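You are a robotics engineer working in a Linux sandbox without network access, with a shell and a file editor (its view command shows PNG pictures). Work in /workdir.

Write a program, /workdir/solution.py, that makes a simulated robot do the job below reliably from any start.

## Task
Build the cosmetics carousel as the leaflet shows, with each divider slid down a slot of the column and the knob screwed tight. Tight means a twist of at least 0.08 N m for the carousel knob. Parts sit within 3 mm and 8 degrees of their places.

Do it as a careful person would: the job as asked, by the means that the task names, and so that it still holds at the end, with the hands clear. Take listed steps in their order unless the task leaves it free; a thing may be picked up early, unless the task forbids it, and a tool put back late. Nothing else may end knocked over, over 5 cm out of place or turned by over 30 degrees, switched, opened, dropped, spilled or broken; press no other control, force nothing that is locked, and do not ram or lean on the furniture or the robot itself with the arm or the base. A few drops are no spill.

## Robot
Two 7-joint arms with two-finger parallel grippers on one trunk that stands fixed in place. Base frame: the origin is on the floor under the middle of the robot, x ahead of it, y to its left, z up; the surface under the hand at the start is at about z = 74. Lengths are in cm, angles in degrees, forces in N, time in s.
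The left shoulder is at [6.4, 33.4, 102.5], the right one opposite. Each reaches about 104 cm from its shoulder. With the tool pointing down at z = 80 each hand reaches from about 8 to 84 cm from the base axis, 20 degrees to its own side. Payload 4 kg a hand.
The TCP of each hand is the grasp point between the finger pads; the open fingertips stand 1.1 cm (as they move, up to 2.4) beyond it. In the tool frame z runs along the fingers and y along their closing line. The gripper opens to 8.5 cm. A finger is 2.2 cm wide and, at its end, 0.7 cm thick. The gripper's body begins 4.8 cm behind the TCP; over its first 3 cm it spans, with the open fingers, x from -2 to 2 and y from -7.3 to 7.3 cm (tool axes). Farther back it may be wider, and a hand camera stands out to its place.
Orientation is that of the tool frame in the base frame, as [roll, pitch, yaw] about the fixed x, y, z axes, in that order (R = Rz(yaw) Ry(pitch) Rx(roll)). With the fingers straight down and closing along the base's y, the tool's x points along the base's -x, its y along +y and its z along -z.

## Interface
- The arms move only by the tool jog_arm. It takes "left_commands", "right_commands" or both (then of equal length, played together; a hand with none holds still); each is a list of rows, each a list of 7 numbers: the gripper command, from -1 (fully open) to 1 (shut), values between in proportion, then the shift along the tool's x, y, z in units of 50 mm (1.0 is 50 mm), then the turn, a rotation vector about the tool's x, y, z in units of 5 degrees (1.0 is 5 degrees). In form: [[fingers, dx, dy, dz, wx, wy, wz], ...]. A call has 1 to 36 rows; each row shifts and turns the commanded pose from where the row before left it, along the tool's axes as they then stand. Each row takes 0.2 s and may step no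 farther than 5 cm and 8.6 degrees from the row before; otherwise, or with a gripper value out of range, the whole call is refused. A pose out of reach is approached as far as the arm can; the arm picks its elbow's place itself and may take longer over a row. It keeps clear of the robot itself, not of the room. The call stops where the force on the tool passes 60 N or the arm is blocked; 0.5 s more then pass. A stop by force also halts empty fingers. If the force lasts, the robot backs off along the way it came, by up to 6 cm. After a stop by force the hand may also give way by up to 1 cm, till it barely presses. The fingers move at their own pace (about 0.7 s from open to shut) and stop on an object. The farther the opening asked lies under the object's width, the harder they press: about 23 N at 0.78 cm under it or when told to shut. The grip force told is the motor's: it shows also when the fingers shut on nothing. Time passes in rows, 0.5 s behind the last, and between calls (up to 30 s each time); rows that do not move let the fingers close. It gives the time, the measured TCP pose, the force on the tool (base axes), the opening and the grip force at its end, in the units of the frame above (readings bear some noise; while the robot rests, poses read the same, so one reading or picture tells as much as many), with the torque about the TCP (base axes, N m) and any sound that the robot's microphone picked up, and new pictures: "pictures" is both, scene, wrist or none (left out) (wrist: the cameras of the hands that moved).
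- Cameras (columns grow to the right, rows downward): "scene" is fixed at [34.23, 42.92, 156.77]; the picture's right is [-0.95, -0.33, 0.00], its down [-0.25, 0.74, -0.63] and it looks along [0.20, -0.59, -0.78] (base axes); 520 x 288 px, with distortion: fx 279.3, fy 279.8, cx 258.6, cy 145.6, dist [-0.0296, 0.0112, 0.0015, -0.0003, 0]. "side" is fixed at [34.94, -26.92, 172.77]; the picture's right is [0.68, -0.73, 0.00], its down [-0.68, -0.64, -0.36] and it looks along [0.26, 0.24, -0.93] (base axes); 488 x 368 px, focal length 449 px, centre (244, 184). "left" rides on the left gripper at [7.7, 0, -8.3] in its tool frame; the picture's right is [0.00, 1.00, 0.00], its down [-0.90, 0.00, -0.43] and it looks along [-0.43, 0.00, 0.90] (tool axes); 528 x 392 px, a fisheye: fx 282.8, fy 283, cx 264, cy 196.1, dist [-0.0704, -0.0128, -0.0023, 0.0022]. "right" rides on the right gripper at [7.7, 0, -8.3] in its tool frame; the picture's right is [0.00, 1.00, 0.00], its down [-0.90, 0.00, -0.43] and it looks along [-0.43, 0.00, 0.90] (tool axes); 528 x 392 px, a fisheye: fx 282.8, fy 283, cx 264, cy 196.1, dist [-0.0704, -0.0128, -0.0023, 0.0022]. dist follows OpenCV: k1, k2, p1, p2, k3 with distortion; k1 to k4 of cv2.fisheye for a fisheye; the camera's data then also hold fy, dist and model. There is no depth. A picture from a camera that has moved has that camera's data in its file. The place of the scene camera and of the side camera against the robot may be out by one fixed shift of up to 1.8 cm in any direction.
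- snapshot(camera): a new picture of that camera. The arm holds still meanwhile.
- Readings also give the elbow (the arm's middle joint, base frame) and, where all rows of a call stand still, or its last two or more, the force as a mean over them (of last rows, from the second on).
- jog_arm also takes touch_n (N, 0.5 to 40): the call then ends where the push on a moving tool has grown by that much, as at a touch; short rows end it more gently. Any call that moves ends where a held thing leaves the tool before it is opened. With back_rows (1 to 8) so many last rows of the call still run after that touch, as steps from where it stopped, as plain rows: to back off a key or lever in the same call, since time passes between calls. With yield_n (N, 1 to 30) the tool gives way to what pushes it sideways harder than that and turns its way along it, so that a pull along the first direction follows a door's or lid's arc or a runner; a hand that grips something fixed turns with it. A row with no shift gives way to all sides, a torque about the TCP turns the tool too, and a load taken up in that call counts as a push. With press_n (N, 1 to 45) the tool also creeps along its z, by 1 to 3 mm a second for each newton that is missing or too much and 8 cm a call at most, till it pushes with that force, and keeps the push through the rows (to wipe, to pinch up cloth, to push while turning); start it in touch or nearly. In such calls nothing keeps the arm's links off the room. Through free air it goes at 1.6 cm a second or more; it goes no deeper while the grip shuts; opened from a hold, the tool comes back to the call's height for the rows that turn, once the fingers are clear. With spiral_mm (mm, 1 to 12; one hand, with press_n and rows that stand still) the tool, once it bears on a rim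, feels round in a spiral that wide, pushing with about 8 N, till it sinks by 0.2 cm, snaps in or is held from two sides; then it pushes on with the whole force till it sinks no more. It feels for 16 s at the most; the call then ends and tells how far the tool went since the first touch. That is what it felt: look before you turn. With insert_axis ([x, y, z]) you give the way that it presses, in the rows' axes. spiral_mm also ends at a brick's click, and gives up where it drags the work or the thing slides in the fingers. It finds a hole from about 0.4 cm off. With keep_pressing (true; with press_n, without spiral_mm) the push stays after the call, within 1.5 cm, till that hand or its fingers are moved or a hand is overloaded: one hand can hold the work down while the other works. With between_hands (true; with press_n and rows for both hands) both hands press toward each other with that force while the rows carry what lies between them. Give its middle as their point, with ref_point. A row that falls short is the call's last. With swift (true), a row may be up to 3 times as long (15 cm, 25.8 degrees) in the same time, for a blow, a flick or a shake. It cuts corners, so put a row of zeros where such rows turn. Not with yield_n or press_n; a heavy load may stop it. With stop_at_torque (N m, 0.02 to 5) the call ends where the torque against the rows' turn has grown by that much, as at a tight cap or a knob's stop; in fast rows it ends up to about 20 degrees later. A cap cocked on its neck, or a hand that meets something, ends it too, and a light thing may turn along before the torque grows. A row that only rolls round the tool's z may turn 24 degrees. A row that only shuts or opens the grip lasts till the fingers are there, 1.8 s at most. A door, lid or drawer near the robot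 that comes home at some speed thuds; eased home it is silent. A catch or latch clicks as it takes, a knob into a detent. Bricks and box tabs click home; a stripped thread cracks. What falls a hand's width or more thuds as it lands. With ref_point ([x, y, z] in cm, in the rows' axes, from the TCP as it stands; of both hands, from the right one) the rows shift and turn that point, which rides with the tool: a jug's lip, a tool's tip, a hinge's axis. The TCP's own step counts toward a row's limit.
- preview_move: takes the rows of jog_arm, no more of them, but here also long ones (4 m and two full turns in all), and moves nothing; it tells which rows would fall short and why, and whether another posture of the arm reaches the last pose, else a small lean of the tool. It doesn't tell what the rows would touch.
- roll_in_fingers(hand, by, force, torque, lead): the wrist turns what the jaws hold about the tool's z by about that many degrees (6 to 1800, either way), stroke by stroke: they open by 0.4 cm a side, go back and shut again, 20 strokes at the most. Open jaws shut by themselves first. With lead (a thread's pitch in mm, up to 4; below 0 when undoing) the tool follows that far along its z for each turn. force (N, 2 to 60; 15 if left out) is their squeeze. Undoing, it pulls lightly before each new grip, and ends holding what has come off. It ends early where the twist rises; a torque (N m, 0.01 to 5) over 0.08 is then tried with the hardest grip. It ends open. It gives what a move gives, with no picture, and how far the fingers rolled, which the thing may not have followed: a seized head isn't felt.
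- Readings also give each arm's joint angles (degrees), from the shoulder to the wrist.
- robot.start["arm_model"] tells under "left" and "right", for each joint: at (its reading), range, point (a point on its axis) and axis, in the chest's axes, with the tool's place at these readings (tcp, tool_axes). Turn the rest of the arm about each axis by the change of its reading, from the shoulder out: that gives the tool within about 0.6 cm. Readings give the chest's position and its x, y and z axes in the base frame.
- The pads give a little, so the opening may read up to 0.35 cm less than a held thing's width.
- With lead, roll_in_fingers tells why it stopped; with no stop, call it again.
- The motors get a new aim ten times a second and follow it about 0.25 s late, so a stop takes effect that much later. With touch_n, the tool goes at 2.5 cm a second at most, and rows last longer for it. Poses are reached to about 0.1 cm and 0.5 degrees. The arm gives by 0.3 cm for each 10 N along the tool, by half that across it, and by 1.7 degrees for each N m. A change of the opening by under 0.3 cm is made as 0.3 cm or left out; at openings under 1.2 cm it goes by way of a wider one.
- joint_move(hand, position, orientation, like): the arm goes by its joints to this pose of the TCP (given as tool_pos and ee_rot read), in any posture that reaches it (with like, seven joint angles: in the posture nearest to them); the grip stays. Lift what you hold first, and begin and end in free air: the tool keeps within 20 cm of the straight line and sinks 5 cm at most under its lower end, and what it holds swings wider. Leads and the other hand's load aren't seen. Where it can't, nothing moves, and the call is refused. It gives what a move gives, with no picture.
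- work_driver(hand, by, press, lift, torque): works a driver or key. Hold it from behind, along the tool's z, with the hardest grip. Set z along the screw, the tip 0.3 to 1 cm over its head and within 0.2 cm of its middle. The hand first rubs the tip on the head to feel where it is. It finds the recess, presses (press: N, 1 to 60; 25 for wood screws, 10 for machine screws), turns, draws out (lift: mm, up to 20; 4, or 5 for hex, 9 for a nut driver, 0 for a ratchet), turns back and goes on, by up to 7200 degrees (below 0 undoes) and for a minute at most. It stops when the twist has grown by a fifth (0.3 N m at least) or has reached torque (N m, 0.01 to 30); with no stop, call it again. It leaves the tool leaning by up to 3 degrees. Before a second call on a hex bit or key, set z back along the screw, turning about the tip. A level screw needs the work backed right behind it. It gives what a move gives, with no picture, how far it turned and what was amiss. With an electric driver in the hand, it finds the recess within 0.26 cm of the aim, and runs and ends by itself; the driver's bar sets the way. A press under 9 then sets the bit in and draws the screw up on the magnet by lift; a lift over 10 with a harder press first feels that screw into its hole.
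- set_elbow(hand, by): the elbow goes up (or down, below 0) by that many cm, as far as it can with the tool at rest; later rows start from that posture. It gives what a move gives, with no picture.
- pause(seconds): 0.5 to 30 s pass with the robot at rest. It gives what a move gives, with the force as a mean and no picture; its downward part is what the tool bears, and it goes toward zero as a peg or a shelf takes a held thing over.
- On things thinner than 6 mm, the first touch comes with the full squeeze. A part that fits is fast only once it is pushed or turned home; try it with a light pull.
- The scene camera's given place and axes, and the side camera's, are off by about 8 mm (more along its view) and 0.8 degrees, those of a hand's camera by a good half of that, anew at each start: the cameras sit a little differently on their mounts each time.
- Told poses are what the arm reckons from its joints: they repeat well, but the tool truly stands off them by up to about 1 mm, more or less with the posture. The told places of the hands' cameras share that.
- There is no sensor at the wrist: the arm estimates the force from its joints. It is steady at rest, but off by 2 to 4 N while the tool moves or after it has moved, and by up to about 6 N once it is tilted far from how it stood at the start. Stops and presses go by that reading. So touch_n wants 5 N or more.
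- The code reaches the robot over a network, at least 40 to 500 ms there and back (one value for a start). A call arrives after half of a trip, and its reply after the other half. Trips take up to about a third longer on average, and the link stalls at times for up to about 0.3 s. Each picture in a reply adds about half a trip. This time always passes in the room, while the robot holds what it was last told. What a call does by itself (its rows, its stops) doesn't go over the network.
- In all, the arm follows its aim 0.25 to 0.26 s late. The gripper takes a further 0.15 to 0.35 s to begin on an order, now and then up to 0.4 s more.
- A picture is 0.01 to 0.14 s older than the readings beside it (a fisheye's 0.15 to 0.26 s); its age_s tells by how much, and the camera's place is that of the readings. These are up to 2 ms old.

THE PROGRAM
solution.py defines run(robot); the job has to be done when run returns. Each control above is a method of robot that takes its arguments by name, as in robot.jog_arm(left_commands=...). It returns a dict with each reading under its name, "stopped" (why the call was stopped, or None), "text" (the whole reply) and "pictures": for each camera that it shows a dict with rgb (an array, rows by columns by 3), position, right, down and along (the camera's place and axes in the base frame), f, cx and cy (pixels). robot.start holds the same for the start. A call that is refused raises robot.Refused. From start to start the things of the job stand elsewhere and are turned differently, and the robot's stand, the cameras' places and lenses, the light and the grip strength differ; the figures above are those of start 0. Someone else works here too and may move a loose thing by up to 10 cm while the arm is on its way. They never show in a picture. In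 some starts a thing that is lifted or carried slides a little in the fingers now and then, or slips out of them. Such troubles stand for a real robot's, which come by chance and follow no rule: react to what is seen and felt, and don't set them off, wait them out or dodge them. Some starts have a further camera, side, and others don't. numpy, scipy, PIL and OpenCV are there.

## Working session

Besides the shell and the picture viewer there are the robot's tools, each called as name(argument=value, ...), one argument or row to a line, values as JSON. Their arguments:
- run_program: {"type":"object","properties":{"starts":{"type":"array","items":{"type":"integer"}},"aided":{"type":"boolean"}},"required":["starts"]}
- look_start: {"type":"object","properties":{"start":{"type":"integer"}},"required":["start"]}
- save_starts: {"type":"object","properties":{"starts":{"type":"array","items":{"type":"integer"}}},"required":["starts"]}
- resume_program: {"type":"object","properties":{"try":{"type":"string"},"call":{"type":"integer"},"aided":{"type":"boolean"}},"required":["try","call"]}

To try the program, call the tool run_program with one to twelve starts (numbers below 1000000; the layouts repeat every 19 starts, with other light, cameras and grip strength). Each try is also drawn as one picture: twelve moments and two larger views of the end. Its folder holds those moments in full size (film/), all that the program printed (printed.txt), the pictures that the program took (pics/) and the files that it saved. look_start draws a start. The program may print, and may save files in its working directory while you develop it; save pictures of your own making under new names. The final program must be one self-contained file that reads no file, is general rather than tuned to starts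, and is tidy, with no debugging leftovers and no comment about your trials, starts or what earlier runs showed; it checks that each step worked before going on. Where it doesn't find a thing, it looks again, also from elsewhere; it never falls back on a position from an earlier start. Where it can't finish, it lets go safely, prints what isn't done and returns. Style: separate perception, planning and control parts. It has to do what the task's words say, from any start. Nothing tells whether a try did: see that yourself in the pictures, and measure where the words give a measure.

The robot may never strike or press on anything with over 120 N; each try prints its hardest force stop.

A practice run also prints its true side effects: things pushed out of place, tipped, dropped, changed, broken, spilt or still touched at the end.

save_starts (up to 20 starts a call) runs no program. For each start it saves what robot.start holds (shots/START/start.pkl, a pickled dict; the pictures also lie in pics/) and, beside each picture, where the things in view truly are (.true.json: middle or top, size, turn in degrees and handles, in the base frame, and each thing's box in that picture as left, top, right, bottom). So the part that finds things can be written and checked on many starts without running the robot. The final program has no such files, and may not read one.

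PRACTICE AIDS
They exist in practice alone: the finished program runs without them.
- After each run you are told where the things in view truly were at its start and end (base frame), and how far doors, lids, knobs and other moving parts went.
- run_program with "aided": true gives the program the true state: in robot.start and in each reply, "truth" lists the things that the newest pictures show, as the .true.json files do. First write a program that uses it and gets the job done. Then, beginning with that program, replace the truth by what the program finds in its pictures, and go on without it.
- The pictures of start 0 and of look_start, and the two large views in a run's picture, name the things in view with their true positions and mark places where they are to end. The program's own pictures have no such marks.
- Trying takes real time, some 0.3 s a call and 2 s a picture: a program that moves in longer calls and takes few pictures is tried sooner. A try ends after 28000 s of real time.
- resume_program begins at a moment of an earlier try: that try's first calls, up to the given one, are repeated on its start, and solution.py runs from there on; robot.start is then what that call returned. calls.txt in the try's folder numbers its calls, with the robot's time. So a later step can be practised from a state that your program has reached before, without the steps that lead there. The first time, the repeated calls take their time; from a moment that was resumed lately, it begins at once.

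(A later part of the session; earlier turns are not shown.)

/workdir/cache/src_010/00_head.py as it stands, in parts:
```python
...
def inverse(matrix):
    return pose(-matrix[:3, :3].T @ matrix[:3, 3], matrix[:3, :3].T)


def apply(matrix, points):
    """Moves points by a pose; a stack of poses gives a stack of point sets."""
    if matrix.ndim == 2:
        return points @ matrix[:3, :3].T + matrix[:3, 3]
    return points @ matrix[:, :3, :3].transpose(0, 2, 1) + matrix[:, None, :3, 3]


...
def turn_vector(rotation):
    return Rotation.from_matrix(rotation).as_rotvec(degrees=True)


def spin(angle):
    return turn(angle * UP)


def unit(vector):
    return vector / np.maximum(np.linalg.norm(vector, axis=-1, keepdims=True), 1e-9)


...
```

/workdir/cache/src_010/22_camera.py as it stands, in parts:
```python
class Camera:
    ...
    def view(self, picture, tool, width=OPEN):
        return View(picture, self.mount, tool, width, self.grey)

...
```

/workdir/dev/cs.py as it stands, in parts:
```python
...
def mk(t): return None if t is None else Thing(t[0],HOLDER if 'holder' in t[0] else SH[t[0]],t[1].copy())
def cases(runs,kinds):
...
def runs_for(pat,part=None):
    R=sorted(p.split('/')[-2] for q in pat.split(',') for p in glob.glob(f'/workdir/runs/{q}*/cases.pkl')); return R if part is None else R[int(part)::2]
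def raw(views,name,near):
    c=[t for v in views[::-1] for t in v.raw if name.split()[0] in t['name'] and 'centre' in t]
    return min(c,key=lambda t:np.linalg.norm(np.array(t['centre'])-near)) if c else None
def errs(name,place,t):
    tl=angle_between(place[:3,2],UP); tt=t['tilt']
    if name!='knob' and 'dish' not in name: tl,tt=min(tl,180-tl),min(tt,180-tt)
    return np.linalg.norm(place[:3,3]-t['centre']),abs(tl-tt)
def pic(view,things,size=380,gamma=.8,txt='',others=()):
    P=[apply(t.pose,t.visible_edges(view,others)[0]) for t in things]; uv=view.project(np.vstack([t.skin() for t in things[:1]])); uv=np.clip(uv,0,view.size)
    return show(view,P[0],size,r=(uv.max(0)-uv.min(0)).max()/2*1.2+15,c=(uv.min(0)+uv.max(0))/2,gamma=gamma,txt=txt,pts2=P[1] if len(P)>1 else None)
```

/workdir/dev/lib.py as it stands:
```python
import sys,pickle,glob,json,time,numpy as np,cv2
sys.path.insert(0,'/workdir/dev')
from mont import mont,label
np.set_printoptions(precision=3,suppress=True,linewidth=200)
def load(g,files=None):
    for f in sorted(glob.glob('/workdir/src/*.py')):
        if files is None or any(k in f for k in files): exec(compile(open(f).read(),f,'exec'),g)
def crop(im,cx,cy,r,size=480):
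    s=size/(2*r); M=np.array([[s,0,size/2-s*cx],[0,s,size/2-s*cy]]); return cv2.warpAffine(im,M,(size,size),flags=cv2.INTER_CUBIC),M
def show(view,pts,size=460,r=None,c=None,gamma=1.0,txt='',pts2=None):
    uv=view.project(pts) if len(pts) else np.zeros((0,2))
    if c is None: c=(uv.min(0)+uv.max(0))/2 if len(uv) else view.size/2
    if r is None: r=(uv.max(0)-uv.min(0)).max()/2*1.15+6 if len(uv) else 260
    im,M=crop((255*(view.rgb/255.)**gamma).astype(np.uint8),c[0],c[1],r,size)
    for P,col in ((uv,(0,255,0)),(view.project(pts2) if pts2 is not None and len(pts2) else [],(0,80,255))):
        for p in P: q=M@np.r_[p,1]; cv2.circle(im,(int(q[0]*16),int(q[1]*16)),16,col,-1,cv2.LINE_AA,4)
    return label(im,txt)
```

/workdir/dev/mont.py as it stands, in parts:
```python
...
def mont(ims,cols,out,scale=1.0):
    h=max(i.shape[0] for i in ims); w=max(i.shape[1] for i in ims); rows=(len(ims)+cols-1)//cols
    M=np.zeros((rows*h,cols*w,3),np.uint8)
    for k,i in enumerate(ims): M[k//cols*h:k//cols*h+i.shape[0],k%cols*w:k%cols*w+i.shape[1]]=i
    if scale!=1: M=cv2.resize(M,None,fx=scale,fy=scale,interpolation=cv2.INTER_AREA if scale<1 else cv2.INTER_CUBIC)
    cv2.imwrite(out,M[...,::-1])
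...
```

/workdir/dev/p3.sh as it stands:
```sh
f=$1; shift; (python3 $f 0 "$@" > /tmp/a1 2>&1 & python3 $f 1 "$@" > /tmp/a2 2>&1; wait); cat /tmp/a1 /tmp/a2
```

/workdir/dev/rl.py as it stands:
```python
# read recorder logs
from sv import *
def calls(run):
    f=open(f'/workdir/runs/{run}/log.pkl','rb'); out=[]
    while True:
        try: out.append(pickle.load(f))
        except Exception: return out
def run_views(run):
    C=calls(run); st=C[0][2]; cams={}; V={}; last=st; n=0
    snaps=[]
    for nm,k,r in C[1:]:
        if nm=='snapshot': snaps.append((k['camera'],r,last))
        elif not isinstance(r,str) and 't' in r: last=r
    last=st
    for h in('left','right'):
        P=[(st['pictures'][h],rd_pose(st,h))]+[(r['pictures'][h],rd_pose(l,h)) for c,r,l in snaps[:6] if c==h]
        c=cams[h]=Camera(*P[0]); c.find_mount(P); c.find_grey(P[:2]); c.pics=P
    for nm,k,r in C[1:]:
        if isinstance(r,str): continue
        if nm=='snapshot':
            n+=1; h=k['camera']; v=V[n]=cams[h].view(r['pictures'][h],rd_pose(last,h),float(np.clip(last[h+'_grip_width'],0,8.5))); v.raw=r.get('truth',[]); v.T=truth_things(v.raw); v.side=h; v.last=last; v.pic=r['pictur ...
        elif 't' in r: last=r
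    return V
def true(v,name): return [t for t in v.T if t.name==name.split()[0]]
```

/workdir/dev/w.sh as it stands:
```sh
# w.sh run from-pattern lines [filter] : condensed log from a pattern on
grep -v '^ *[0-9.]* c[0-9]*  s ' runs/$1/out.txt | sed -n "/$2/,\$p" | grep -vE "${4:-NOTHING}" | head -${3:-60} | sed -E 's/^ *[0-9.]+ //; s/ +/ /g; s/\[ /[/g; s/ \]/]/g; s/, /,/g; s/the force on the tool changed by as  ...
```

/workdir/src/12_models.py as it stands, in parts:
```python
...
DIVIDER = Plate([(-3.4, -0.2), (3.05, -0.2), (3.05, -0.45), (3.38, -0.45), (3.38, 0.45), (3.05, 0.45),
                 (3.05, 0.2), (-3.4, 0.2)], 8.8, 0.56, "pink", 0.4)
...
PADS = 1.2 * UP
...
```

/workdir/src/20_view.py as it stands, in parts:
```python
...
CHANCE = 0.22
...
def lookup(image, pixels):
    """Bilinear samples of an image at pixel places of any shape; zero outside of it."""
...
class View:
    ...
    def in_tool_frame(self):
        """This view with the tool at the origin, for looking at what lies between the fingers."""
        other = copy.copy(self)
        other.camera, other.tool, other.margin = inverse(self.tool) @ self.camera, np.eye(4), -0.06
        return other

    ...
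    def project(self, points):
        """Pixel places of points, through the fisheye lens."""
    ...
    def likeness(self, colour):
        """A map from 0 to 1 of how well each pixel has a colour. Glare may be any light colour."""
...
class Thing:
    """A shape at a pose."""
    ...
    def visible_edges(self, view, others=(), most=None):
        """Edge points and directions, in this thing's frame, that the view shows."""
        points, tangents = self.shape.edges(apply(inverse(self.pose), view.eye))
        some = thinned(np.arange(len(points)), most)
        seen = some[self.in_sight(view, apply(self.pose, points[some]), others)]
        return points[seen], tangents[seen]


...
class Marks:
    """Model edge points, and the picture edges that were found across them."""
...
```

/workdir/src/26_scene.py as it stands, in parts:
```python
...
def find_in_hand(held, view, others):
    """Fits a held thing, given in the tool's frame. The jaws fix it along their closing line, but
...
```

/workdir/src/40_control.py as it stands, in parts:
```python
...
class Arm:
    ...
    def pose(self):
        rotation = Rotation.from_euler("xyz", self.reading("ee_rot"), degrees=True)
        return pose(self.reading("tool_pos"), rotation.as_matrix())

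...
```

```bash
cd /workdir; sh dev/w.sh 013_start47 '===== divider 4' 60 'look #| . jog_ . [0-9]+  \[' 230
```

```text
c184 ===== divider 4 real 825
c184 plan divider 4 right [65.45 -36.95 83.78] [-0.3 -12. -0.] final=True
c188 id 0.35 divider 4 [64.54 -36.95 79.24] tilt0.3 az58 yaw-0.0 TRUE [64.6,-37.0,79.3] y-180.0 t0
c188 id 0.35 divider 4 [64.54 -36.95 79.24] tilt0.3 az58 yaw-0.0 TRUE [64.6,-37.0,79.3] y-180.0 t0
c188 id 0.36 divider 4 [64.53 -36.96 79.23] tilt0.3 az56 yaw-0.0 TRUE [64.6,-37.0,79.3] y-180.0 t0
c188 plan divider 4 right [65.31 -36.96 83.7] [-0. -12. -0.] final=True
c190 r 7 T [65.32,-36.93,83.74] F [-0.5,1.4,-1.3] w 2.6 j [-7 60 -10 49 9 84 -1] 
c190 lower left 0.04
c194 hand d[-0.09 -0.01 0.51] rot[0.2 -3. -0.2] world [46.09 5.96 93.39] t3 TRUE [45.8,5.9,93.3] y-1.0 t0
c196 hand d[-0.06 0. -0.04] rot[-0. -0.7 -0.1] world [44.73 -1.5 93.25] t4 TRUE [44.4,-1.5,93.1] y0.0 t0
c196 rod True stack [39.99 -1.42 81.] TRUE [40.0,-1.5,81.0] y119.0 t0
c196 turn column [39.99 -1.42 81.4] tilt0.0 az0 yaw89.5 TRUE [40.0,-1.5,81.4] y-1.0 t0
c196 aim seat [44.39 -1.46 81.3]
c198 hand d[-0.01 0.01 0.01] rot[0. -0.2 -0.2] world [44.44 -1.45 91.75] t1 TRUE [44.1,-1.5,91.7] y-1.0 t4
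c199 r 16 T [43.76,-1.49,95.24] F [0.6,0.8,0.0] w 0.4 j [9 36 -55 91 40 66 105] stopped in row 12 (right hand): TOUCH
c200 r 8 T [43.77,-1.51,95.24] F [0.6,1.2,-0.2] w 0.4 j [9 36 -55 91 40 66 105] stopped in row 4 (right hand): TOUCH
c200 lower left 1.14
c201 r 3 {'press_n': 8,'spiral_mm': 3,'insert_axis': [0.14090123193758267,-0.010367314013583723,0.9899693740912469]} [43.73,-1.72,95.19] F [2.7,2.8,6.7] w 0.4 j [9 36 -55 92 39 65 106] TEXT right joints allow a turn about the tool
c202 hand d[0.01 0.01 -0.02] rot[-0.2 0.3 0.1] world [44.45 -1.65 90.22] t1 TRUE [44.1,-1.7,90.1] y0.0 t4
c202 TROUBLE the divider 4 didn't go in
c206 hand d[0.1 -0. 0.09] rot[0. 1.5 -0.1] world [47.33 6.06 93.58] t1 TRUE [47.0,6.0,93.6] y-1.0 t4
c208 hand d[0.07 -0. 0.1] rot[-0. 1.1 -0.] world [44.23 -1.46 93.47] t3 TRUE [44.0,-1.5,93.6] y-1.0 t4
c208 rod True stack [39.97 -1.42 81.] TRUE [40.0,-1.5,81.0] y119.0 t0
c208 turn column [39.97 -1.42 81.4] tilt0.0 az0 yaw89.5 TRUE [40.0,-1.5,81.4] y-1.0 t0
c208 aim seat [44.37 -1.46 81.3]
c210 hand d[-0.13 -0. -0.06] rot[0. -1.5 -0.] world [44.39 -1.35 91.82] t2 TRUE [44.0,-1.4,91.8] y-1.0 t1
c211 r 16 T [43.53,-1.39,95.3] F [2.0,-0.6,0.2] w 0.4 j [12 35 -53 92 40 65 104] stopped in row 11 (right hand): TOUCH
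c212 r 8 T [43.54,-1.4,95.3] F [1.8,-0.4,0.5] w 0.4 j [12 35 -53 92 40 65 104] stopped in row 4 (right hand): TOUCH
c212 lower left 1.11
c213 r 3 {'press_n': 8,'spiral_mm': 3,'insert_axis': [0.17020949916603254,0.0017198603572034896,0.9854063976218134]} [43.64,-1.21,95.22] F [1.7,-1.3,6.8] w 0.4 j [12 35 -52 92 39 66 105] TEXT right joints allow a turn about the to
c214 hand d[-0.11 -0.02 -0.11] rot[0.6 -1.3 -0.4] world [44.48 -1.25 90.25] t1 TRUE [44.0,-1.3,90.2] y-1.0 t3
c214 TROUBLE the divider 4 didn't go in
c218 hand d[0.05 0.01 0.04] rot[-0.3 0.7 0.2] world [47.3 6.05 93.68] t1 TRUE [46.9,6.0,93.7] y-1.0 t4
c220 hand d[0.17 0. 0.15] rot[-0.2 2.4 0.2] world [44.17 -1.43 93.45] t3 TRUE [43.9,-1.5,93.6] y-1.0 t4
c220 rod True stack [39.93 -1.43 81.] TRUE [40.0,-1.5,81.0] y120.0 t0
c220 turn column [39.93 -1.43 81.4] tilt0.0 az0 yaw90.0 TRUE [40.0,-1.5,81.4] y2.0 t0
c220 aim seat [44.33 -1.43 81.3]
c222 hand d[0. -0. 0.02] rot[-0.1 0.1 0.1] world [44.42 -1.58 91.7] t0 TRUE [44.2,-1.6,91.9] y0.0 t1
c223 r 16 T [43.44,-1.55,95.31] F [0.0,-2.3,0.2] w 0.4 j [12 33 -51 94 40 63 104] stopped in row 12 (right hand): TOUCH
c224 r 8 T [43.45,-1.51,95.31] F [-2.3,-1.2,-0.1] w 0.4 j [12 33 -51 94 40 63 104] stopped in row 4 (right hand): TOUCH
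c224 lower left 1.03
c225 r 3 {'press_n': 8,'spiral_mm': 3,'insert_axis': [0.19765734037912616,0.0017108950873397594,0.9802696815837214]} [43.71,-1.51,87.26] F [0.4,-1.8,-2.3] w 0.4 j [16 38 -45 102 48 51 96] TEXT right joints allow a turn about the t
c226 hand d[0.01 0. -0.11] rot[-0. 0.7 -0.] world [44.64 -1.44 82.2] t1 TRUE [44.4,-1.5,82.3] y0.0 t1
c227 r 5 {'touch_n': 12.0} [43.73,-1.47,86.51] F [0.2,-1.1,-0.8] w 0.4 j [16 39 -44 102 49 50 95] 
c227 lower left 0.05
c232 shows True [44.33 -1.43 81.3] TRUE [44.5,-1.4,81.3] y0.0 t0
c232 ===== small dish real 1250
c232 plan small dish right [73.5 -24.22 77.68] [52.1 -0. -2.8] final=True
c236 id 0.69 small dish [77.53 -27.45 75.69] tilt0.4 az-171 yaw-0.2 TRUE [77.5,-27.5,75.6] y90.0 t0
c236 plan small dish right [72.82 -25.63 77.96] [68.9 -0. 0.] final=True
c238 r 8 T [72.81,-25.6,77.9] F [1.1,-1.7,-1.9] w 2.6 j [0 67 -20 46 20 70 54] 
c238 lower left -0.06
c242 hand d[0.04 -0.05 0.04] rot[-0.3 0.1 -0.] world [41.33 -8.99 89.89] t1 TRUE [41.3,-9.0,89.9] y67.0 t0
c244 hand d[0.01 -0.03 -0.03] rot[-0. -0. 0.] world [36.92 -5.88 90.06] t0 TRUE [37.0,-5.9,90.0] y67.0 t0
c244 rod True stack [39.95 -1.45 81.] TRUE [40.0,-1.5,81.0] y120.0 t0
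c244 turn column [39.95 -1.45 81.4] tilt0.0 az0 yaw90.0 TRUE [40.0,-1.5,81.4] y0.0 t0
c244 aim seat [39.95 -1.45 86.65]
c246 hand d[0. -0.01 -0.] rot[0.1 0. -0.] world [39.99 -1.48 90.15] t0 TRUE [40.0,-1.5,90.1] y67.0 t0
c247 r 15 T [36.41,2.09,89.83] F [1.7,-0.3,-1.7] w 0.44 j [35 32 -21 95 13 56 -15] 
c247 lower left 0.03
```

```bash
cd /workdir; for r in runs/0{08,09,10,11,13}*; do grep -H -B3 -A14 'slipped out' $r/out.txt 2>/dev/null | grep -E 'slipped|jog_|id 0' | sed -E 's/runs\///; s/.out.txt//; s/ +/ /g; s/ F \[[^]]*\]//; s/ j \[[^]]*\]//' | grep -vE 'jog_ . [0-9]+ \[.*w (8\.|2\.6|[57]\.[0-9])' | cut -c1-200; done | head -70
```

```text
010_start21- 60.9 c35 . jog_ l 6 [69.31, 35.08, 81.26] w 3.24 stopped in row 6 (left hand): the held thing left the tool; the commanded pose is now the 
010_start21: 60.9 c35 TROUBLE the bearing slipped out of the fingers
010_start21- 74.0 c42 id 0.57 bearing [69.48 34.64 76.04] tilt0.8 az76 yaw0.1 TRUE [69.5, 34.6, 75.9] y86.0 t0
011_start29- 410.9 c200 . jog_ r 1 [55.22, -31.04, 83.79] w 0.39 
011_start29- 412.9 c201 . jog_ r 6 [55.25, -31.01, 87.34] w 0.39 
011_start29- 415.5 c202 . jog_ r 15 [49.03, -13.71, 94.99] w 0.0 stopped in row 10 (right hand): the held thing left the tool; the commanded pose is now th 
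011_start29: 415.5 c202 TROUBLE the divider 2 slipped out of the fingers
011_start29- 427.2 c211 id 0.29 divider 2 [ 46.57 -15.18 74.93] tilt92.0 az137 yaw47.3 TRUE [46.6, -15.2, 75.0] y-132.0 t95
011_start29- 427.2 c211 id 0.29 divider 2 [ 46.74 -15.04 75.2 ] tilt93.3 az137 yaw47.0 TRUE [46.6, -15.2, 75.0] y-132.0 t95
011_start29- 447.1 c220 . jog_ l 1 [43.62, -12.85, 76.46] w 6.81 
011_start29- 448.9 c221 . jog_ l 6 [43.64, -12.86, 79.98] w 4.11 stopped in row 6 (left hand): the held thing left the tool; the commanded pose is now the 
011_start29: 448.9 c221 TROUBLE the divider 2 slipped out of the fingers
013_start29- 392.9 c192 . jog_ r 1 [55.41, -43.03, 83.77] w 0.39 
013_start29- 394.9 c193 . jog_ r 6 [55.42, -43.01, 87.29] w 0.39 
013_start29- 397.6 c194 . jog_ r 20 [52.46, -26.85, 98.08] w 0.0 stopped in row 9 (right hand): the held thing left the tool; the commanded pose is now the 
013_start29: 397.6 c194 TROUBLE the divider 4 slipped out of the fingers
013_start29- 410.0 c203 id 0.20 divider 4 [ 62.12 -34.54 75.12] tilt89.8 az11 yaw100.9 TRUE [61.1, -32.1, 78.3] y-69.0 t90
013_start29- 410.0 c203 id 0.21 divider 4 [ 62.13 -34.53 75.12] tilt89.8 az11 yaw100.9 TRUE [61.1, -32.1, 78.3] y-69.0 t90
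013_start43- 481.5 c265 . jog_ r 1 [41.36, -23.78, 76.69] w 2.73 
013_start43- 483.2 c266 . jog_ r 6 [41.42, -23.71, 80.2] w 0.0 stopped in row 6 (right hand): the held thing left the tool; the commanded pose is now the 
013_start43: 483.2 c266 TROUBLE the knob slipped out of the fingers
013_start43- 486.0 c268 . jog_ r 1 [41.42, -23.71, 80.2] w 4.95 
013_start43- 487.2 c269 . jog_ r 3 [41.42, -23.71, 80.2] w 4.95 
013_start43- 499.9 c277 id 0.47 knob [ 43.93 -22.24 75.47] tilt179.8 az168 yaw0.1 TRUE [43.9, -22.2, 75.5] y104.0 t180
013_start43- 520.9 c286 . jog_ r 1 [43.29, -21.68, 76.51] w 2.77 
013_start43- 522.8 c287 . jog_ r 6 [43.32, -21.63, 80.06] w 2.77 
013_start43- 524.5 c288 . jog_ r 26 [43.2, -21.63, 92.31] w 0.0 stopped in row 5 (right hand): the held thing left the tool; the commanded pose is now the 
013_start43: 524.5 c288 TROUBLE the knob slipped out of the fingers
013_start43- 527.2 c290 . jog_ r 1 [43.22, -21.64, 92.27] w 4.95 
013_start43- 528.5 c291 . jog_ r 3 [43.22, -21.64, 92.27] w 4.95 
013_start43- 537.4 c297 id 0.21 knob [ 44.65 -20.09 74.57] tilt16.1 az-120 yaw-1.9 TRUE [44.8, -19.8, 75.3] y171.0 t70
013_start43- 537.4 c297 id 0.22 knob [ 44.67 -20.06 74.51] tilt19.7 az-121 yaw-2.6 TRUE [44.8, -19.8, 75.3] y171.0 t70
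013_start47- 196.3 c108 . jog_ r 1 [65.1, -25.0, 83.77] w 0.4 
013_start47- 197.6 c109 . jog_ r 6 [65.09, -24.96, 87.29] w 0.0 stopped in row 5 (right hand): the held thing left the tool; the commanded pose is now the 
013_start47: 197.6 c109 TROUBLE the divider 1 slipped out of the fingers
013_start47- 207.1 c118 id 0.44 divider 1 [ 64.65 -24.89 79.33] tilt0.6 az-86 yaw-0.1 TRUE [64.6, -25.0, 79.3] y180.0 t0
```

```bash
cd /workdir; cat > dev/t22.py <<'E'
from cs import *
ims=[]
for c in cases(['013_start47'],['hand']):
    if c['call'] in (194,196,198,202):
        v=c['views'][0]; h=mk(c['held']); o=[mk(t) for t in c['others']]
        r=find_in_hand(h,v,o); t=raw([v],'divider',apply(v.tool,r.position)); print(t)
        tr=Thing('d',DIVIDER,inverse(v.tool)@pose(t['centre'],spin(t['yaw']+180)))
        ims+=[pic(v.in_tool_frame(),[r,tr] if t['tilt']==0 else [r],500,txt=c['id'])]
        if c['call']==194: ims+=[cv2.resize(v.rgb,(500,371))]
mont(ims,3,'v/a.png')
E
python3 dev/t22.py
```

```text
{'name': 'pink divider', 'centre': [45.8, 5.9, 93.3], 'size': [6.8, 0.9, 8.9], 'yaw': -1.0, 'tilt': 0, 'foot_top_z': [88.9, 97.8]}
{'name': 'pink divider', 'centre': [44.4, -1.5, 93.1], 'size': [6.8, 0.9, 8.9], 'yaw': 0.0, 'tilt': 0, 'foot_top_z': [88.7, 97.6]}
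{'name': 'pink divider', 'centre': [44.1, -1.5, 91.7], 'size': [6.8, 0.9, 8.9], 'yaw': -1.0, 'tilt': 4, 'foot_top_z': [87.0, 96.3]}
{'name': 'pink divider', 'centre': [44.1, -1.7, 90.1], 'size': [6.8, 0.9, 8.9], 'yaw': 0.0, 'tilt': 4, 'foot_top_z': [85.4, 94.8]}
```

View /workdir/v/a.png

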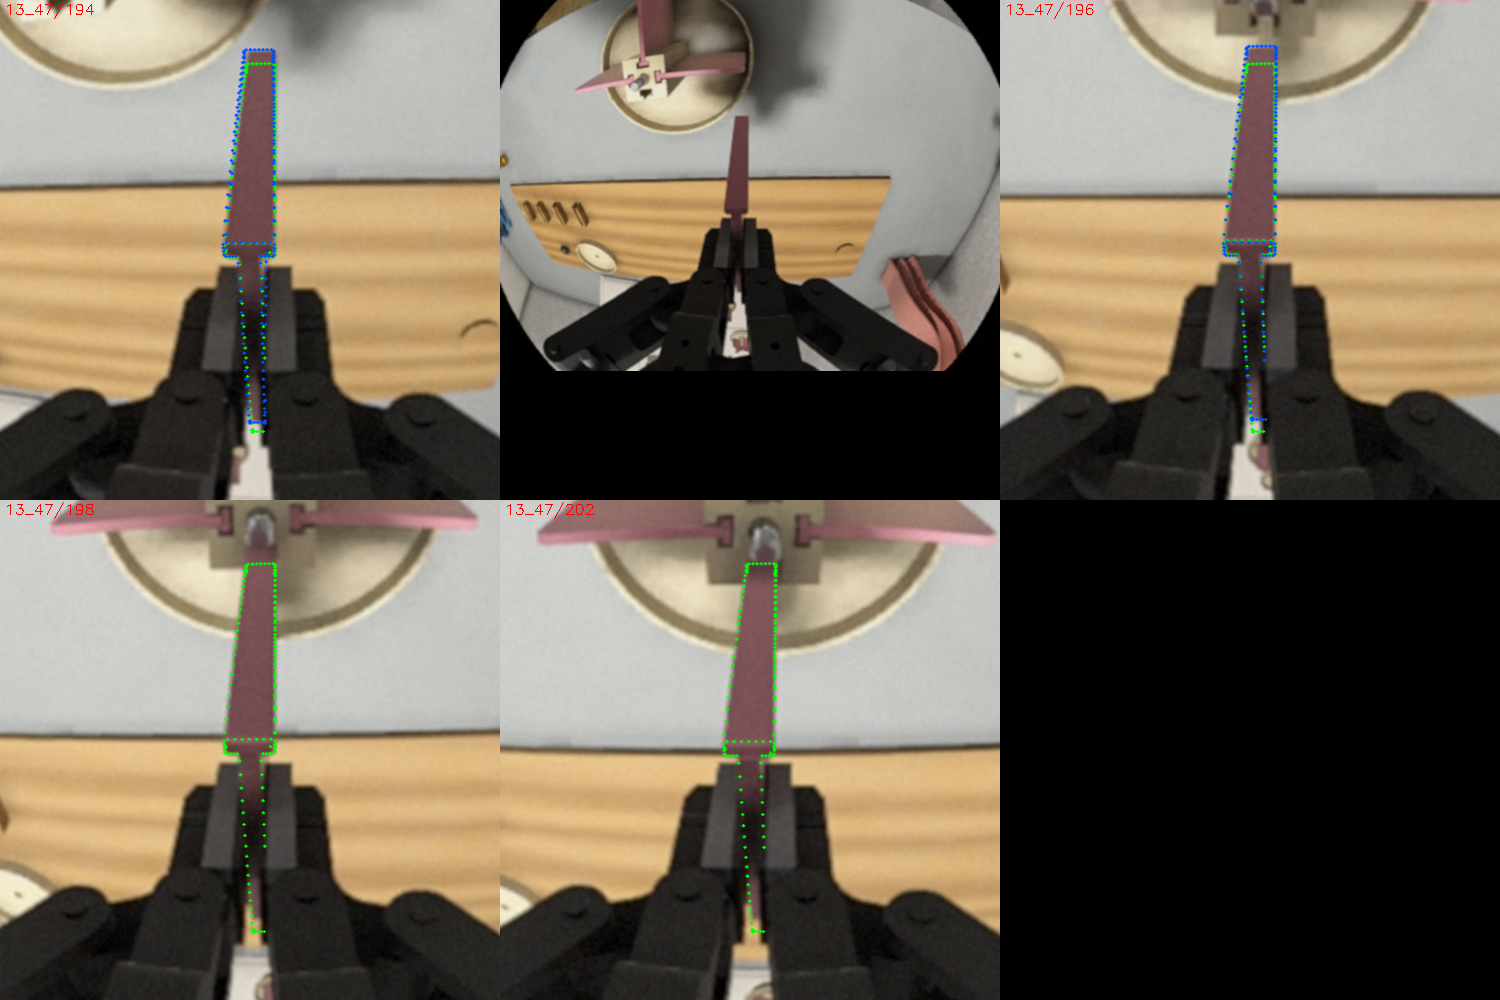

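```bash
cd /workdir; cat dev/t17.py; cat > dev/t22.py <<'E'
from cs import *
import sv
ex=sv.explained
for c in cases(['013_start47'],['hand']):
    if c['call'] in (194,):
        v=c['views'][0]; h=mk(c['held']); o=[mk(t) for t in c['others']]
        def e2(t,view,others):
            r=ex(t,view,others); print((t.position-h.position).round(2),turn_vector(t.pose[:3,:3]@h.pose[:3,:3].T).round(1),round(r,1),'nose',view.project(apply(t.pose,np.array([3.38,0,-4.4]))).round(1),view.project(apply(t.pose,np.array([3.38,0,4.4]))).round(1)); return r
        sv.explained=e2
        r=find_in_hand(h,v,o); t=raw([v],'divider',apply(v.tool,r.position))
        tr=Thing('d',DIVIDER,inverse(v.tool)@pose(t['centre'],spin(t['yaw']+180))); e2(tr,v.in_tool_frame(),[]); e2(h,v.in_tool_frame(),[])
E
python3 dev/t22.py
```

```text
from cs import *
import sv
exec(sys.argv[3] if len(sys.argv)>3 else '',sv.__dict__); quiet=len(sys.argv)>4
E_=collections.defaultdict(list); ims=[]; cur=None
for c in cases(runs_for(sys.argv[2],sys.argv[1]),['hand']):
    h=mk(c['held']); vs=c['views']; T=vs[-1].tool; t=raw(vs[-1:],h.name,apply(T,h.position))
    if t is None: continue
    if cur and cur[0].name==h.name and c['id'].split('/')[0]==cur[2] and 0<c['call']-cur[1]<9: h=cur[0]
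    r=h
    for v in vs: r=find_in_hand(r,v,[mk(o) for o in c['others']]); s=0
    e0=errs(h.name,T@h.pose,t); e=errs(h.name,T@r.pose,t); cur=(r,c['call'],c['id'].split('/')[0])
    d=apply(T,r.position)-t['centre']; d0=apply(T,h.position)-t['centre']; E_[h.name[:3]].append((np.hypot(*d[:2]),abs(d[2]),e[1],np.hypot(*d0[:2])))
    if e[0]>.3 or e[1]>4:
        if not quiet: print(c['id'],h.name,len(vs),'prior %.2f %.0f'%e0,'-> %.2f %.0f'%e,'s%.0f'%s,d.round(2))
        ims.append(pic(vs[-1],[h.moved(T@r.pose),h.moved(T@h.pose)],txt=c['id']))
print(len(ims),'bad',' '.join(f'{k}{len(v)}{np.median(v,0).round(2)}' for k,v in E_.items() if len(v)>3))
if ims: mont(ims[:12],4,f'v/h{sys.argv[1]}.png')
[-0.04 -0.01  0.07] [ 0.1 -0.7 -0.2] 21.7 nose [254.4 127.3] [248.2 230.3]
[ 0.13 -0.01  0.47] [ 0.1  0.6 -0.2] 26.5 nose [254.5 122.3] [248.6 223.5]
[ 0.13 -0.01  0.65] [ 0.1 -0.1 -0.2] 30.5 nose [254.6 122.3] [248.8 218.9]
[ 0.13 -0.01  0.91] [ 0.  -0.8 -0.2] 26.9 nose [254.8 122.1] [248.9 213.5]
[ 0.12 -0.02  0.93] [ 0.1 -0.7 -0.2] 27.0 nose [254.8 122.1] [249.  213.4]
[ 0.13 -0.01  0.65] [ 0.1 -0.1 -0.2] 30.5 nose [254.6 122.3] [248.8 218.9]
[ 0.12 -0.01  0.64] [ 0.1 -0.3 -0.2] 30.5 nose [254.6 122.6] [248.8 218.6]
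[ 0.12 -0.01  0.54] [ 0.1  0.9 -0.2] 27.5 nose [254.6 122. ] [248.6 223.6]
[ 0.14 -0.05 -0.23] [-0.3  3.2  0.7] 21.3 nose [255.  122.3] [246.6 241.5]
[-0.09 -0.01  0.51] [ 0.2 -3.  -0.2] 31.9 nose [254.5 128.4] [248.8 218.3]
[ 0.21 -0.08  0.54] [ 0.6 -0.2  0.3] 20.4 nose [253.6 121.4] [248.5 218.2]
[0. 0. 0.] [0. 0. 0.] 16.5 nose [254.8 126.3] [248.4 232.2]
```

```bash
cd /workdir; cat > dev/t23.py <<'E'
# cache candidate fits for in-hand cases; then score variants offline
from cs import *
import sv
ex=sv.explained; out=[]; cur=None
for c in cases(runs_for(sys.argv[2],sys.argv[1]),['hand']):
    h=mk(c['held']); v=c['views'][-1]; T=v.tool; t=raw([v],h.name,apply(T,h.position))
    if t is None: continue
    cand=[]
    def e2(th,view,others):
        p,tg=th.visible_edges(view,others)
        if len(p)>=8:
            m=Marks(view,th.pose,p,tg,2.5); sides=m.pixels+np.array([[[3]],[[-3]]])*m.normals
            cand.append(dict(pose=th.pose,pix=m.pixels,nor=m.normals,off=m.offsets,trust=m.trust,col=lookup(view.likeness(th.shape.colour),sides)))
        return ex(th,view,others)
    sv.explained=e2
    r=find_in_hand(h,v,[mk(o) for o in c['others']])
    out.append(dict(id=c['id'],name=h.name,held=h.pose,T=T,t=t,cand=cand))
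pickle.dump(out,open(f'cache/cand{sys.argv[1]}.pkl','wb')); print(len(out))
E
time sh dev/p3.sh dev/t23.py 011,013
```

```text
147
154
real	1m13.881s
user	2m23.594s
sys	0m1.322s
```

```bash
cd /workdir; cat > dev/t24.py <<'E'
from cs import *
C=pickle.load(open('cache/cand0.pkl','rb'))+pickle.load(open('cache/cand1.pkl','rb'))
def odd(c,places):
    held=c['held']; down=unit(-c['T'][2,:3]*[1,0,1]); across=np.cross(Y,down); pivot=apply(inverse(held),PADS)
    slide=places[:3,:3]@pivot+places[:3,3]-PADS; angle=np.degrees(np.arccos(np.clip(places[:3,2]@held[:3,2],-1,1))); fall=slide@down
    return np.log1p((fall/(0.5 if fall>0 else .2))**2)+1.7*np.log1p((slide@across/.15)**2)+1.7*np.log1p((angle/2.5)**2)
def score(k,width=1.5,bal=0,flat=0,colmode=0):
    g=np.maximum(np.abs(k['off'])-flat,0); w=(k['trust']/(1+(g/width)**2)**2).max(1)
    crowd=(np.linalg.norm(k['pix']-k['pix'][:,None],axis=2)<2.5).sum(1); col=.4+.6*k['col'].max(0)
    u=1/crowd
    if bal:
        same=((k['nor']@k['nor'].T)**2)**4@u; u2=u/same**bal; u=u2*(u.sum()/u2.sum())
    return np.sum((w*col-CHANCE)*u)
for kw in eval(sys.argv[1]):
    E_=collections.defaultdict(list); bad=[]; ow=kw.pop('ow',1)
    for c in C:
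        if not c['cand']: continue
        k=max(c['cand'],key=lambda k:score(k,**kw)-ow*odd(c,k['pose'])); P=c['T']@k['pose']; e=errs(c['name'],P,c['t']); d=P[:3,3]-c['t']['centre']
        eb=min(np.linalg.norm((c['T']@q['pose'])[:3,3]-c['t']['centre']) for q in c['cand'])
        E_[c['name'][:3]].append((np.hypot(*d[:2]),abs(d[2]),e[1]))
        if e[0]>eb+.15 and e[0]>.25: bad.append('%s %s %.2f/%.2f'%(c['id'],c['name'][:3],e[0],eb))
    print(kw,ow,len(bad),' '.join(f'{k}{np.sqrt(np.mean(np.minimum(v,[.5,.5,5])**2,0)).round(2)}' for k,v in E_.items()),bad if len(sys.argv)>2 else '')
E
python3 dev/t24.py "[{},dict(bal=.5),dict(bal=1),dict(flat=.4,width=1.2),dict(flat=.4,width=1.2,bal=.5),dict(flat=.4,width=1.2,bal=1),dict(flat=.7,width=1,bal=1),dict(flat=.4,width=1.2,bal=1,ow=2),dict(ow=2),dict(ow=3,bal=.5)]" 1
```

```text
{} 1 16 foo[0.07 0.05 0.33] bea[0.1  0.14 1.58] lar[0.09 0.06 0.36] col[0.2  0.13 1.77] div[0.22 0.19 1.96] sma[0.09 0.06 0.5 ] was[0.12 0.17 3.43] kno[0.07 0.06 1.26] ['11_29/319 div 0.27/0.06', '11_29/349 div 1.21/0.33', '11_29/394 was 1.20/0.86', '13_29/157 div 0.27/0.09', '13_29/179 div 0.28/0.08', '13_29/221 div 1.65/1.38', '11_38/46 bea 0.31/0.13', '11_47/136 div 0.67/0.27', '11_47/177 div 3.83/3.66', '11_47/183 div 3.84/3.68', '11_47/189 div 3.78/3.62', '11_47/196 div 3.81/3.63', '13_47/194 div 0.31/0.11', '13_47/196 div 0.36/0.13', '13_47/214 div 0.49/0.19', '13_47/218 div 0.40/0.19']
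{'bal': 0.5} 1 10 foo[0.07 0.05 0.33] bea[0.11 0.14 1.59] lar[0.09 0.06 0.36] col[0.2  0.13 1.77] div[0.21 0.19 1.82] sma[0.09 0.06 0.51] was[0.12 0.17 3.43] kno[0.07 0.06 1.26] ['11_29/319 div 0.27/0.06', '11_29/349 div 1.21/0.33', '11_29/394 was 1.20/0.86', '13_29/221 div 1.65/1.38', '11_38/46 bea 0.31/0.13', '11_47/136 div 0.67/0.27', '11_47/177 div 3.83/3.66', '11_47/183 div 3.84/3.68', '11_47/189 div 3.78/3.62', '11_47/196 div 3.81/3.63']
{'bal': 1} 1 13 foo[0.07 0.05 0.33] bea[0.12 0.14 1.59] lar[0.09 0.06 0.36] col[0.2  0.13 1.77] div[0.21 0.19 1.9 ] sma[0.09 0.06 0.51] was[0.13 0.19 3.45] kno[0.07 0.06 1.26] ['11_29/319 div 0.27/0.06', '11_29/343 div 0.53/0.19', '11_29/349 div 1.21/0.33', '11_29/394 was 1.20/0.86', '11_43/165 div 1.85/1.39', '11_43/232 was 0.28/0.08', '13_29/221 div 1.61/1.38', '11_38/46 bea 0.31/0.13', '11_47/136 div 0.56/0.27', '11_47/177 div 3.83/3.66', '11_47/183 div 3.84/3.68', '11_47/189 div 3.78/3.62', '11_47/196 div 3.81/3.63']
{'flat': 0.4, 'width': 1.2} 1 10 foo[0.07 0.05 0.33] bea[0.1  0.13 1.6 ] lar[0.09 0.06 0.36] col[0.2  0.13 1.79] div[0.21 0.19 1.85] sma[0.09 0.06 0.48] was[0.12 0.17 3.51] kno[0.06 0.05 1.14] ['11_29/319 div 0.27/0.06', '11_29/349 div 1.21/0.33', '11_29/394 was 1.20/0.86', '13_29/179 div 0.28/0.08', '13_29/221 div 1.65/1.38', '11_47/136 div 0.67/0.27', '11_47/177 div 3.83/3.66', '11_47/183 div 3.84/3.68', '11_47/189 div 3.78/3.62', '11_47/196 div 3.81/3.63']
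{'flat': 0.4, 'width': 1.2, 'bal': 0.5} 1 10 foo[0.07 0.05 0.33] bea[0.11 0.13 1.6 ] lar[0.09 0.06 0.36] col[0.2  0.13 1.78] div[0.2  0.19 1.82] sma[0.09 0.06 0.48] was[0.12 0.19 3.57] kno[0.06 0.05 1.14] ['11_29/319 div 0.27/0.06', '11_29/349 div 1.21/0.33', '11_29/394 was 1.20/0.86', '13_29/221 div 1.65/1.38', '11_47/136 div 0.67/0.27', '11_47/177 div 3.83/3.66', '11_47/183 div 3.84/3.68', '11_47/189 div 3.78/3.62', '11_47/196 div 3.81/3.63', '13_38/312 was 0.35/0.15']
{'flat': 0.4, 'width': 1.2, 'bal': 1} 1 12 foo[0.07 0.05 0.33] bea[0.12 0.13 1.62] lar[0.09 0.06 0.36] col[0.2  0.13 1.78] div[0.21 0.19 1.85] sma[0.09 0.06 0.48] was[0.13 0.19 3.52] kno[0.06 0.05 1.14] ['11_29/319 div 0.27/0.06', '11_29/349 div 1.21/0.33', '11_29/394 was 1.20/0.86', '11_43/165 div 1.85/1.39', '11_43/232 was 0.28/0.08', '13_29/221 div 1.63/1.38', '11_47/136 div 0.56/0.27', '11_47/177 div 3.83/3.66', '11_47/183 div 3.84/3.68', '11_47/189 div 3.78/3.62', '11_47/196 div 3.81/3.63', '13_38/312 was 0.35/0.15']
{'flat': 0.7, 'width': 1, 'bal': 1} 1 13 foo[0.07 0.05 0.33] bea[0.11 0.13 1.62] lar[0.09 0.06 0.38] col[0.2  0.13 1.8 ] div[0.21 0.19 1.84] sma[0.09 0.06 0.49] was[0.12 0.19 3.71] kno[0.07 0.05 1.16] ['11_29/319 div 0.27/0.06', '11_29/349 div 1.21/0.33', '11_29/394 was 1.20/0.86', '11_43/165 div 1.85/1.39', '13_29/221 div 1.61/1.38', '11_47/136 div 0.56/0.27', '11_47/155 div 0.33/0.12', '11_47/177 div 3.83/3.66', '11_47/183 div 3.84/3.68', '11_47/189 div 3.78/3.62', '11_47/196 div 3.81/3.63', '13_38/312 was 0.35/0.15', '13_47/264 was 0.27/0.06']
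{'flat': 0.4, 'width': 1.2, 'bal': 1} 2 11 foo[0.07 0.05 0.33] bea[0.11 0.13 1.6 ] lar[0.09 0.06 0.36] col[0.2  0.13 1.81] div[0.21 0.19 1.84] sma[0.09 0.06 0.48] was[0.12 0.18 3.59] kno[0.07 0.05 1.14] ['11_29/300 div 0.33/0.09', '11_29/319 div 0.27/0.06', '11_29/349 div 1.21/0.33', '11_29/394 was 1.20/0.86', '13_29/221 div 1.61/1.38', '11_47/136 div 0.56/0.27', '11_47/177 div 3.83/3.66', '11_47/183 div 3.84/3.68', '11_47/189 div 3.78/3.62', '11_47/196 div 3.81/3.63', '13_47/264 was 0.27/0.06']
{} 2 16 foo[0.07 0.05 0.33] bea[0.1  0.13 1.58] lar[0.09 0.06 0.36] col[0.2  0.13 1.8 ] div[0.22 0.19 1.93] sma[0.09 0.06 0.5 ] was[0.12 0.17 3.59] kno[0.07 0.06 1.26] ['11_29/300 div 0.33/0.09', '11_29/349 div 1.21/0.33', '11_29/394 was 1.20/0.86', '13_29/221 div 1.61/1.38', '11_38/46 bea 0.31/0.13', '11_47/136 div 0.79/0.27', '11_47/171 div 3.71/3.56', '11_47/177 div 3.83/3.66', '11_47/183 div 3.84/3.68', '11_47/189 div 3.78/3.62', '11_47/196 div 3.81/3.63', '13_47/196 div 0.36/0.13', '13_47/214 div 0.39/0.19', '13_47/218 div 0.40/0.19', '13_47/220 div 0.43/0.28', '13_47/264 was 0.27/0.06']
{'bal': 0.5} 3 16 foo[0.07 0.05 0.33] bea[0.1  0.14 1.59] lar[0.09 0.06 0.36] col[0.2  0.13 1.8 ] div[0.22 0.19 1.91] sma[0.09 0.06 0.51] was[0.12 0.17 3.59] kno[0.07 0.05 1.23] ['11_29/300 div 0.33/0.09', '11_29/349 div 1.21/0.33', '11_29/394 was 1.20/0.86', '13_29/221 div 1.61/1.38', '11_38/46 bea 0.31/0.13', '11_47/136 div 0.79/0.27', '11_47/171 div 3.71/3.56', '11_47/177 div 3.83/3.66', '11_47/183 div 3.84/3.68', '11_47/189 div 3.78/3.62', '11_47/196 div 3.81/3.63', '13_47/196 div 0.36/0.13', '13_47/214 div 0.39/0.19', '13_47/218 div 0.40/0.19', '13_47/220 div 0.43/0.28', '13_47/264 was 0.27/0.06']
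```

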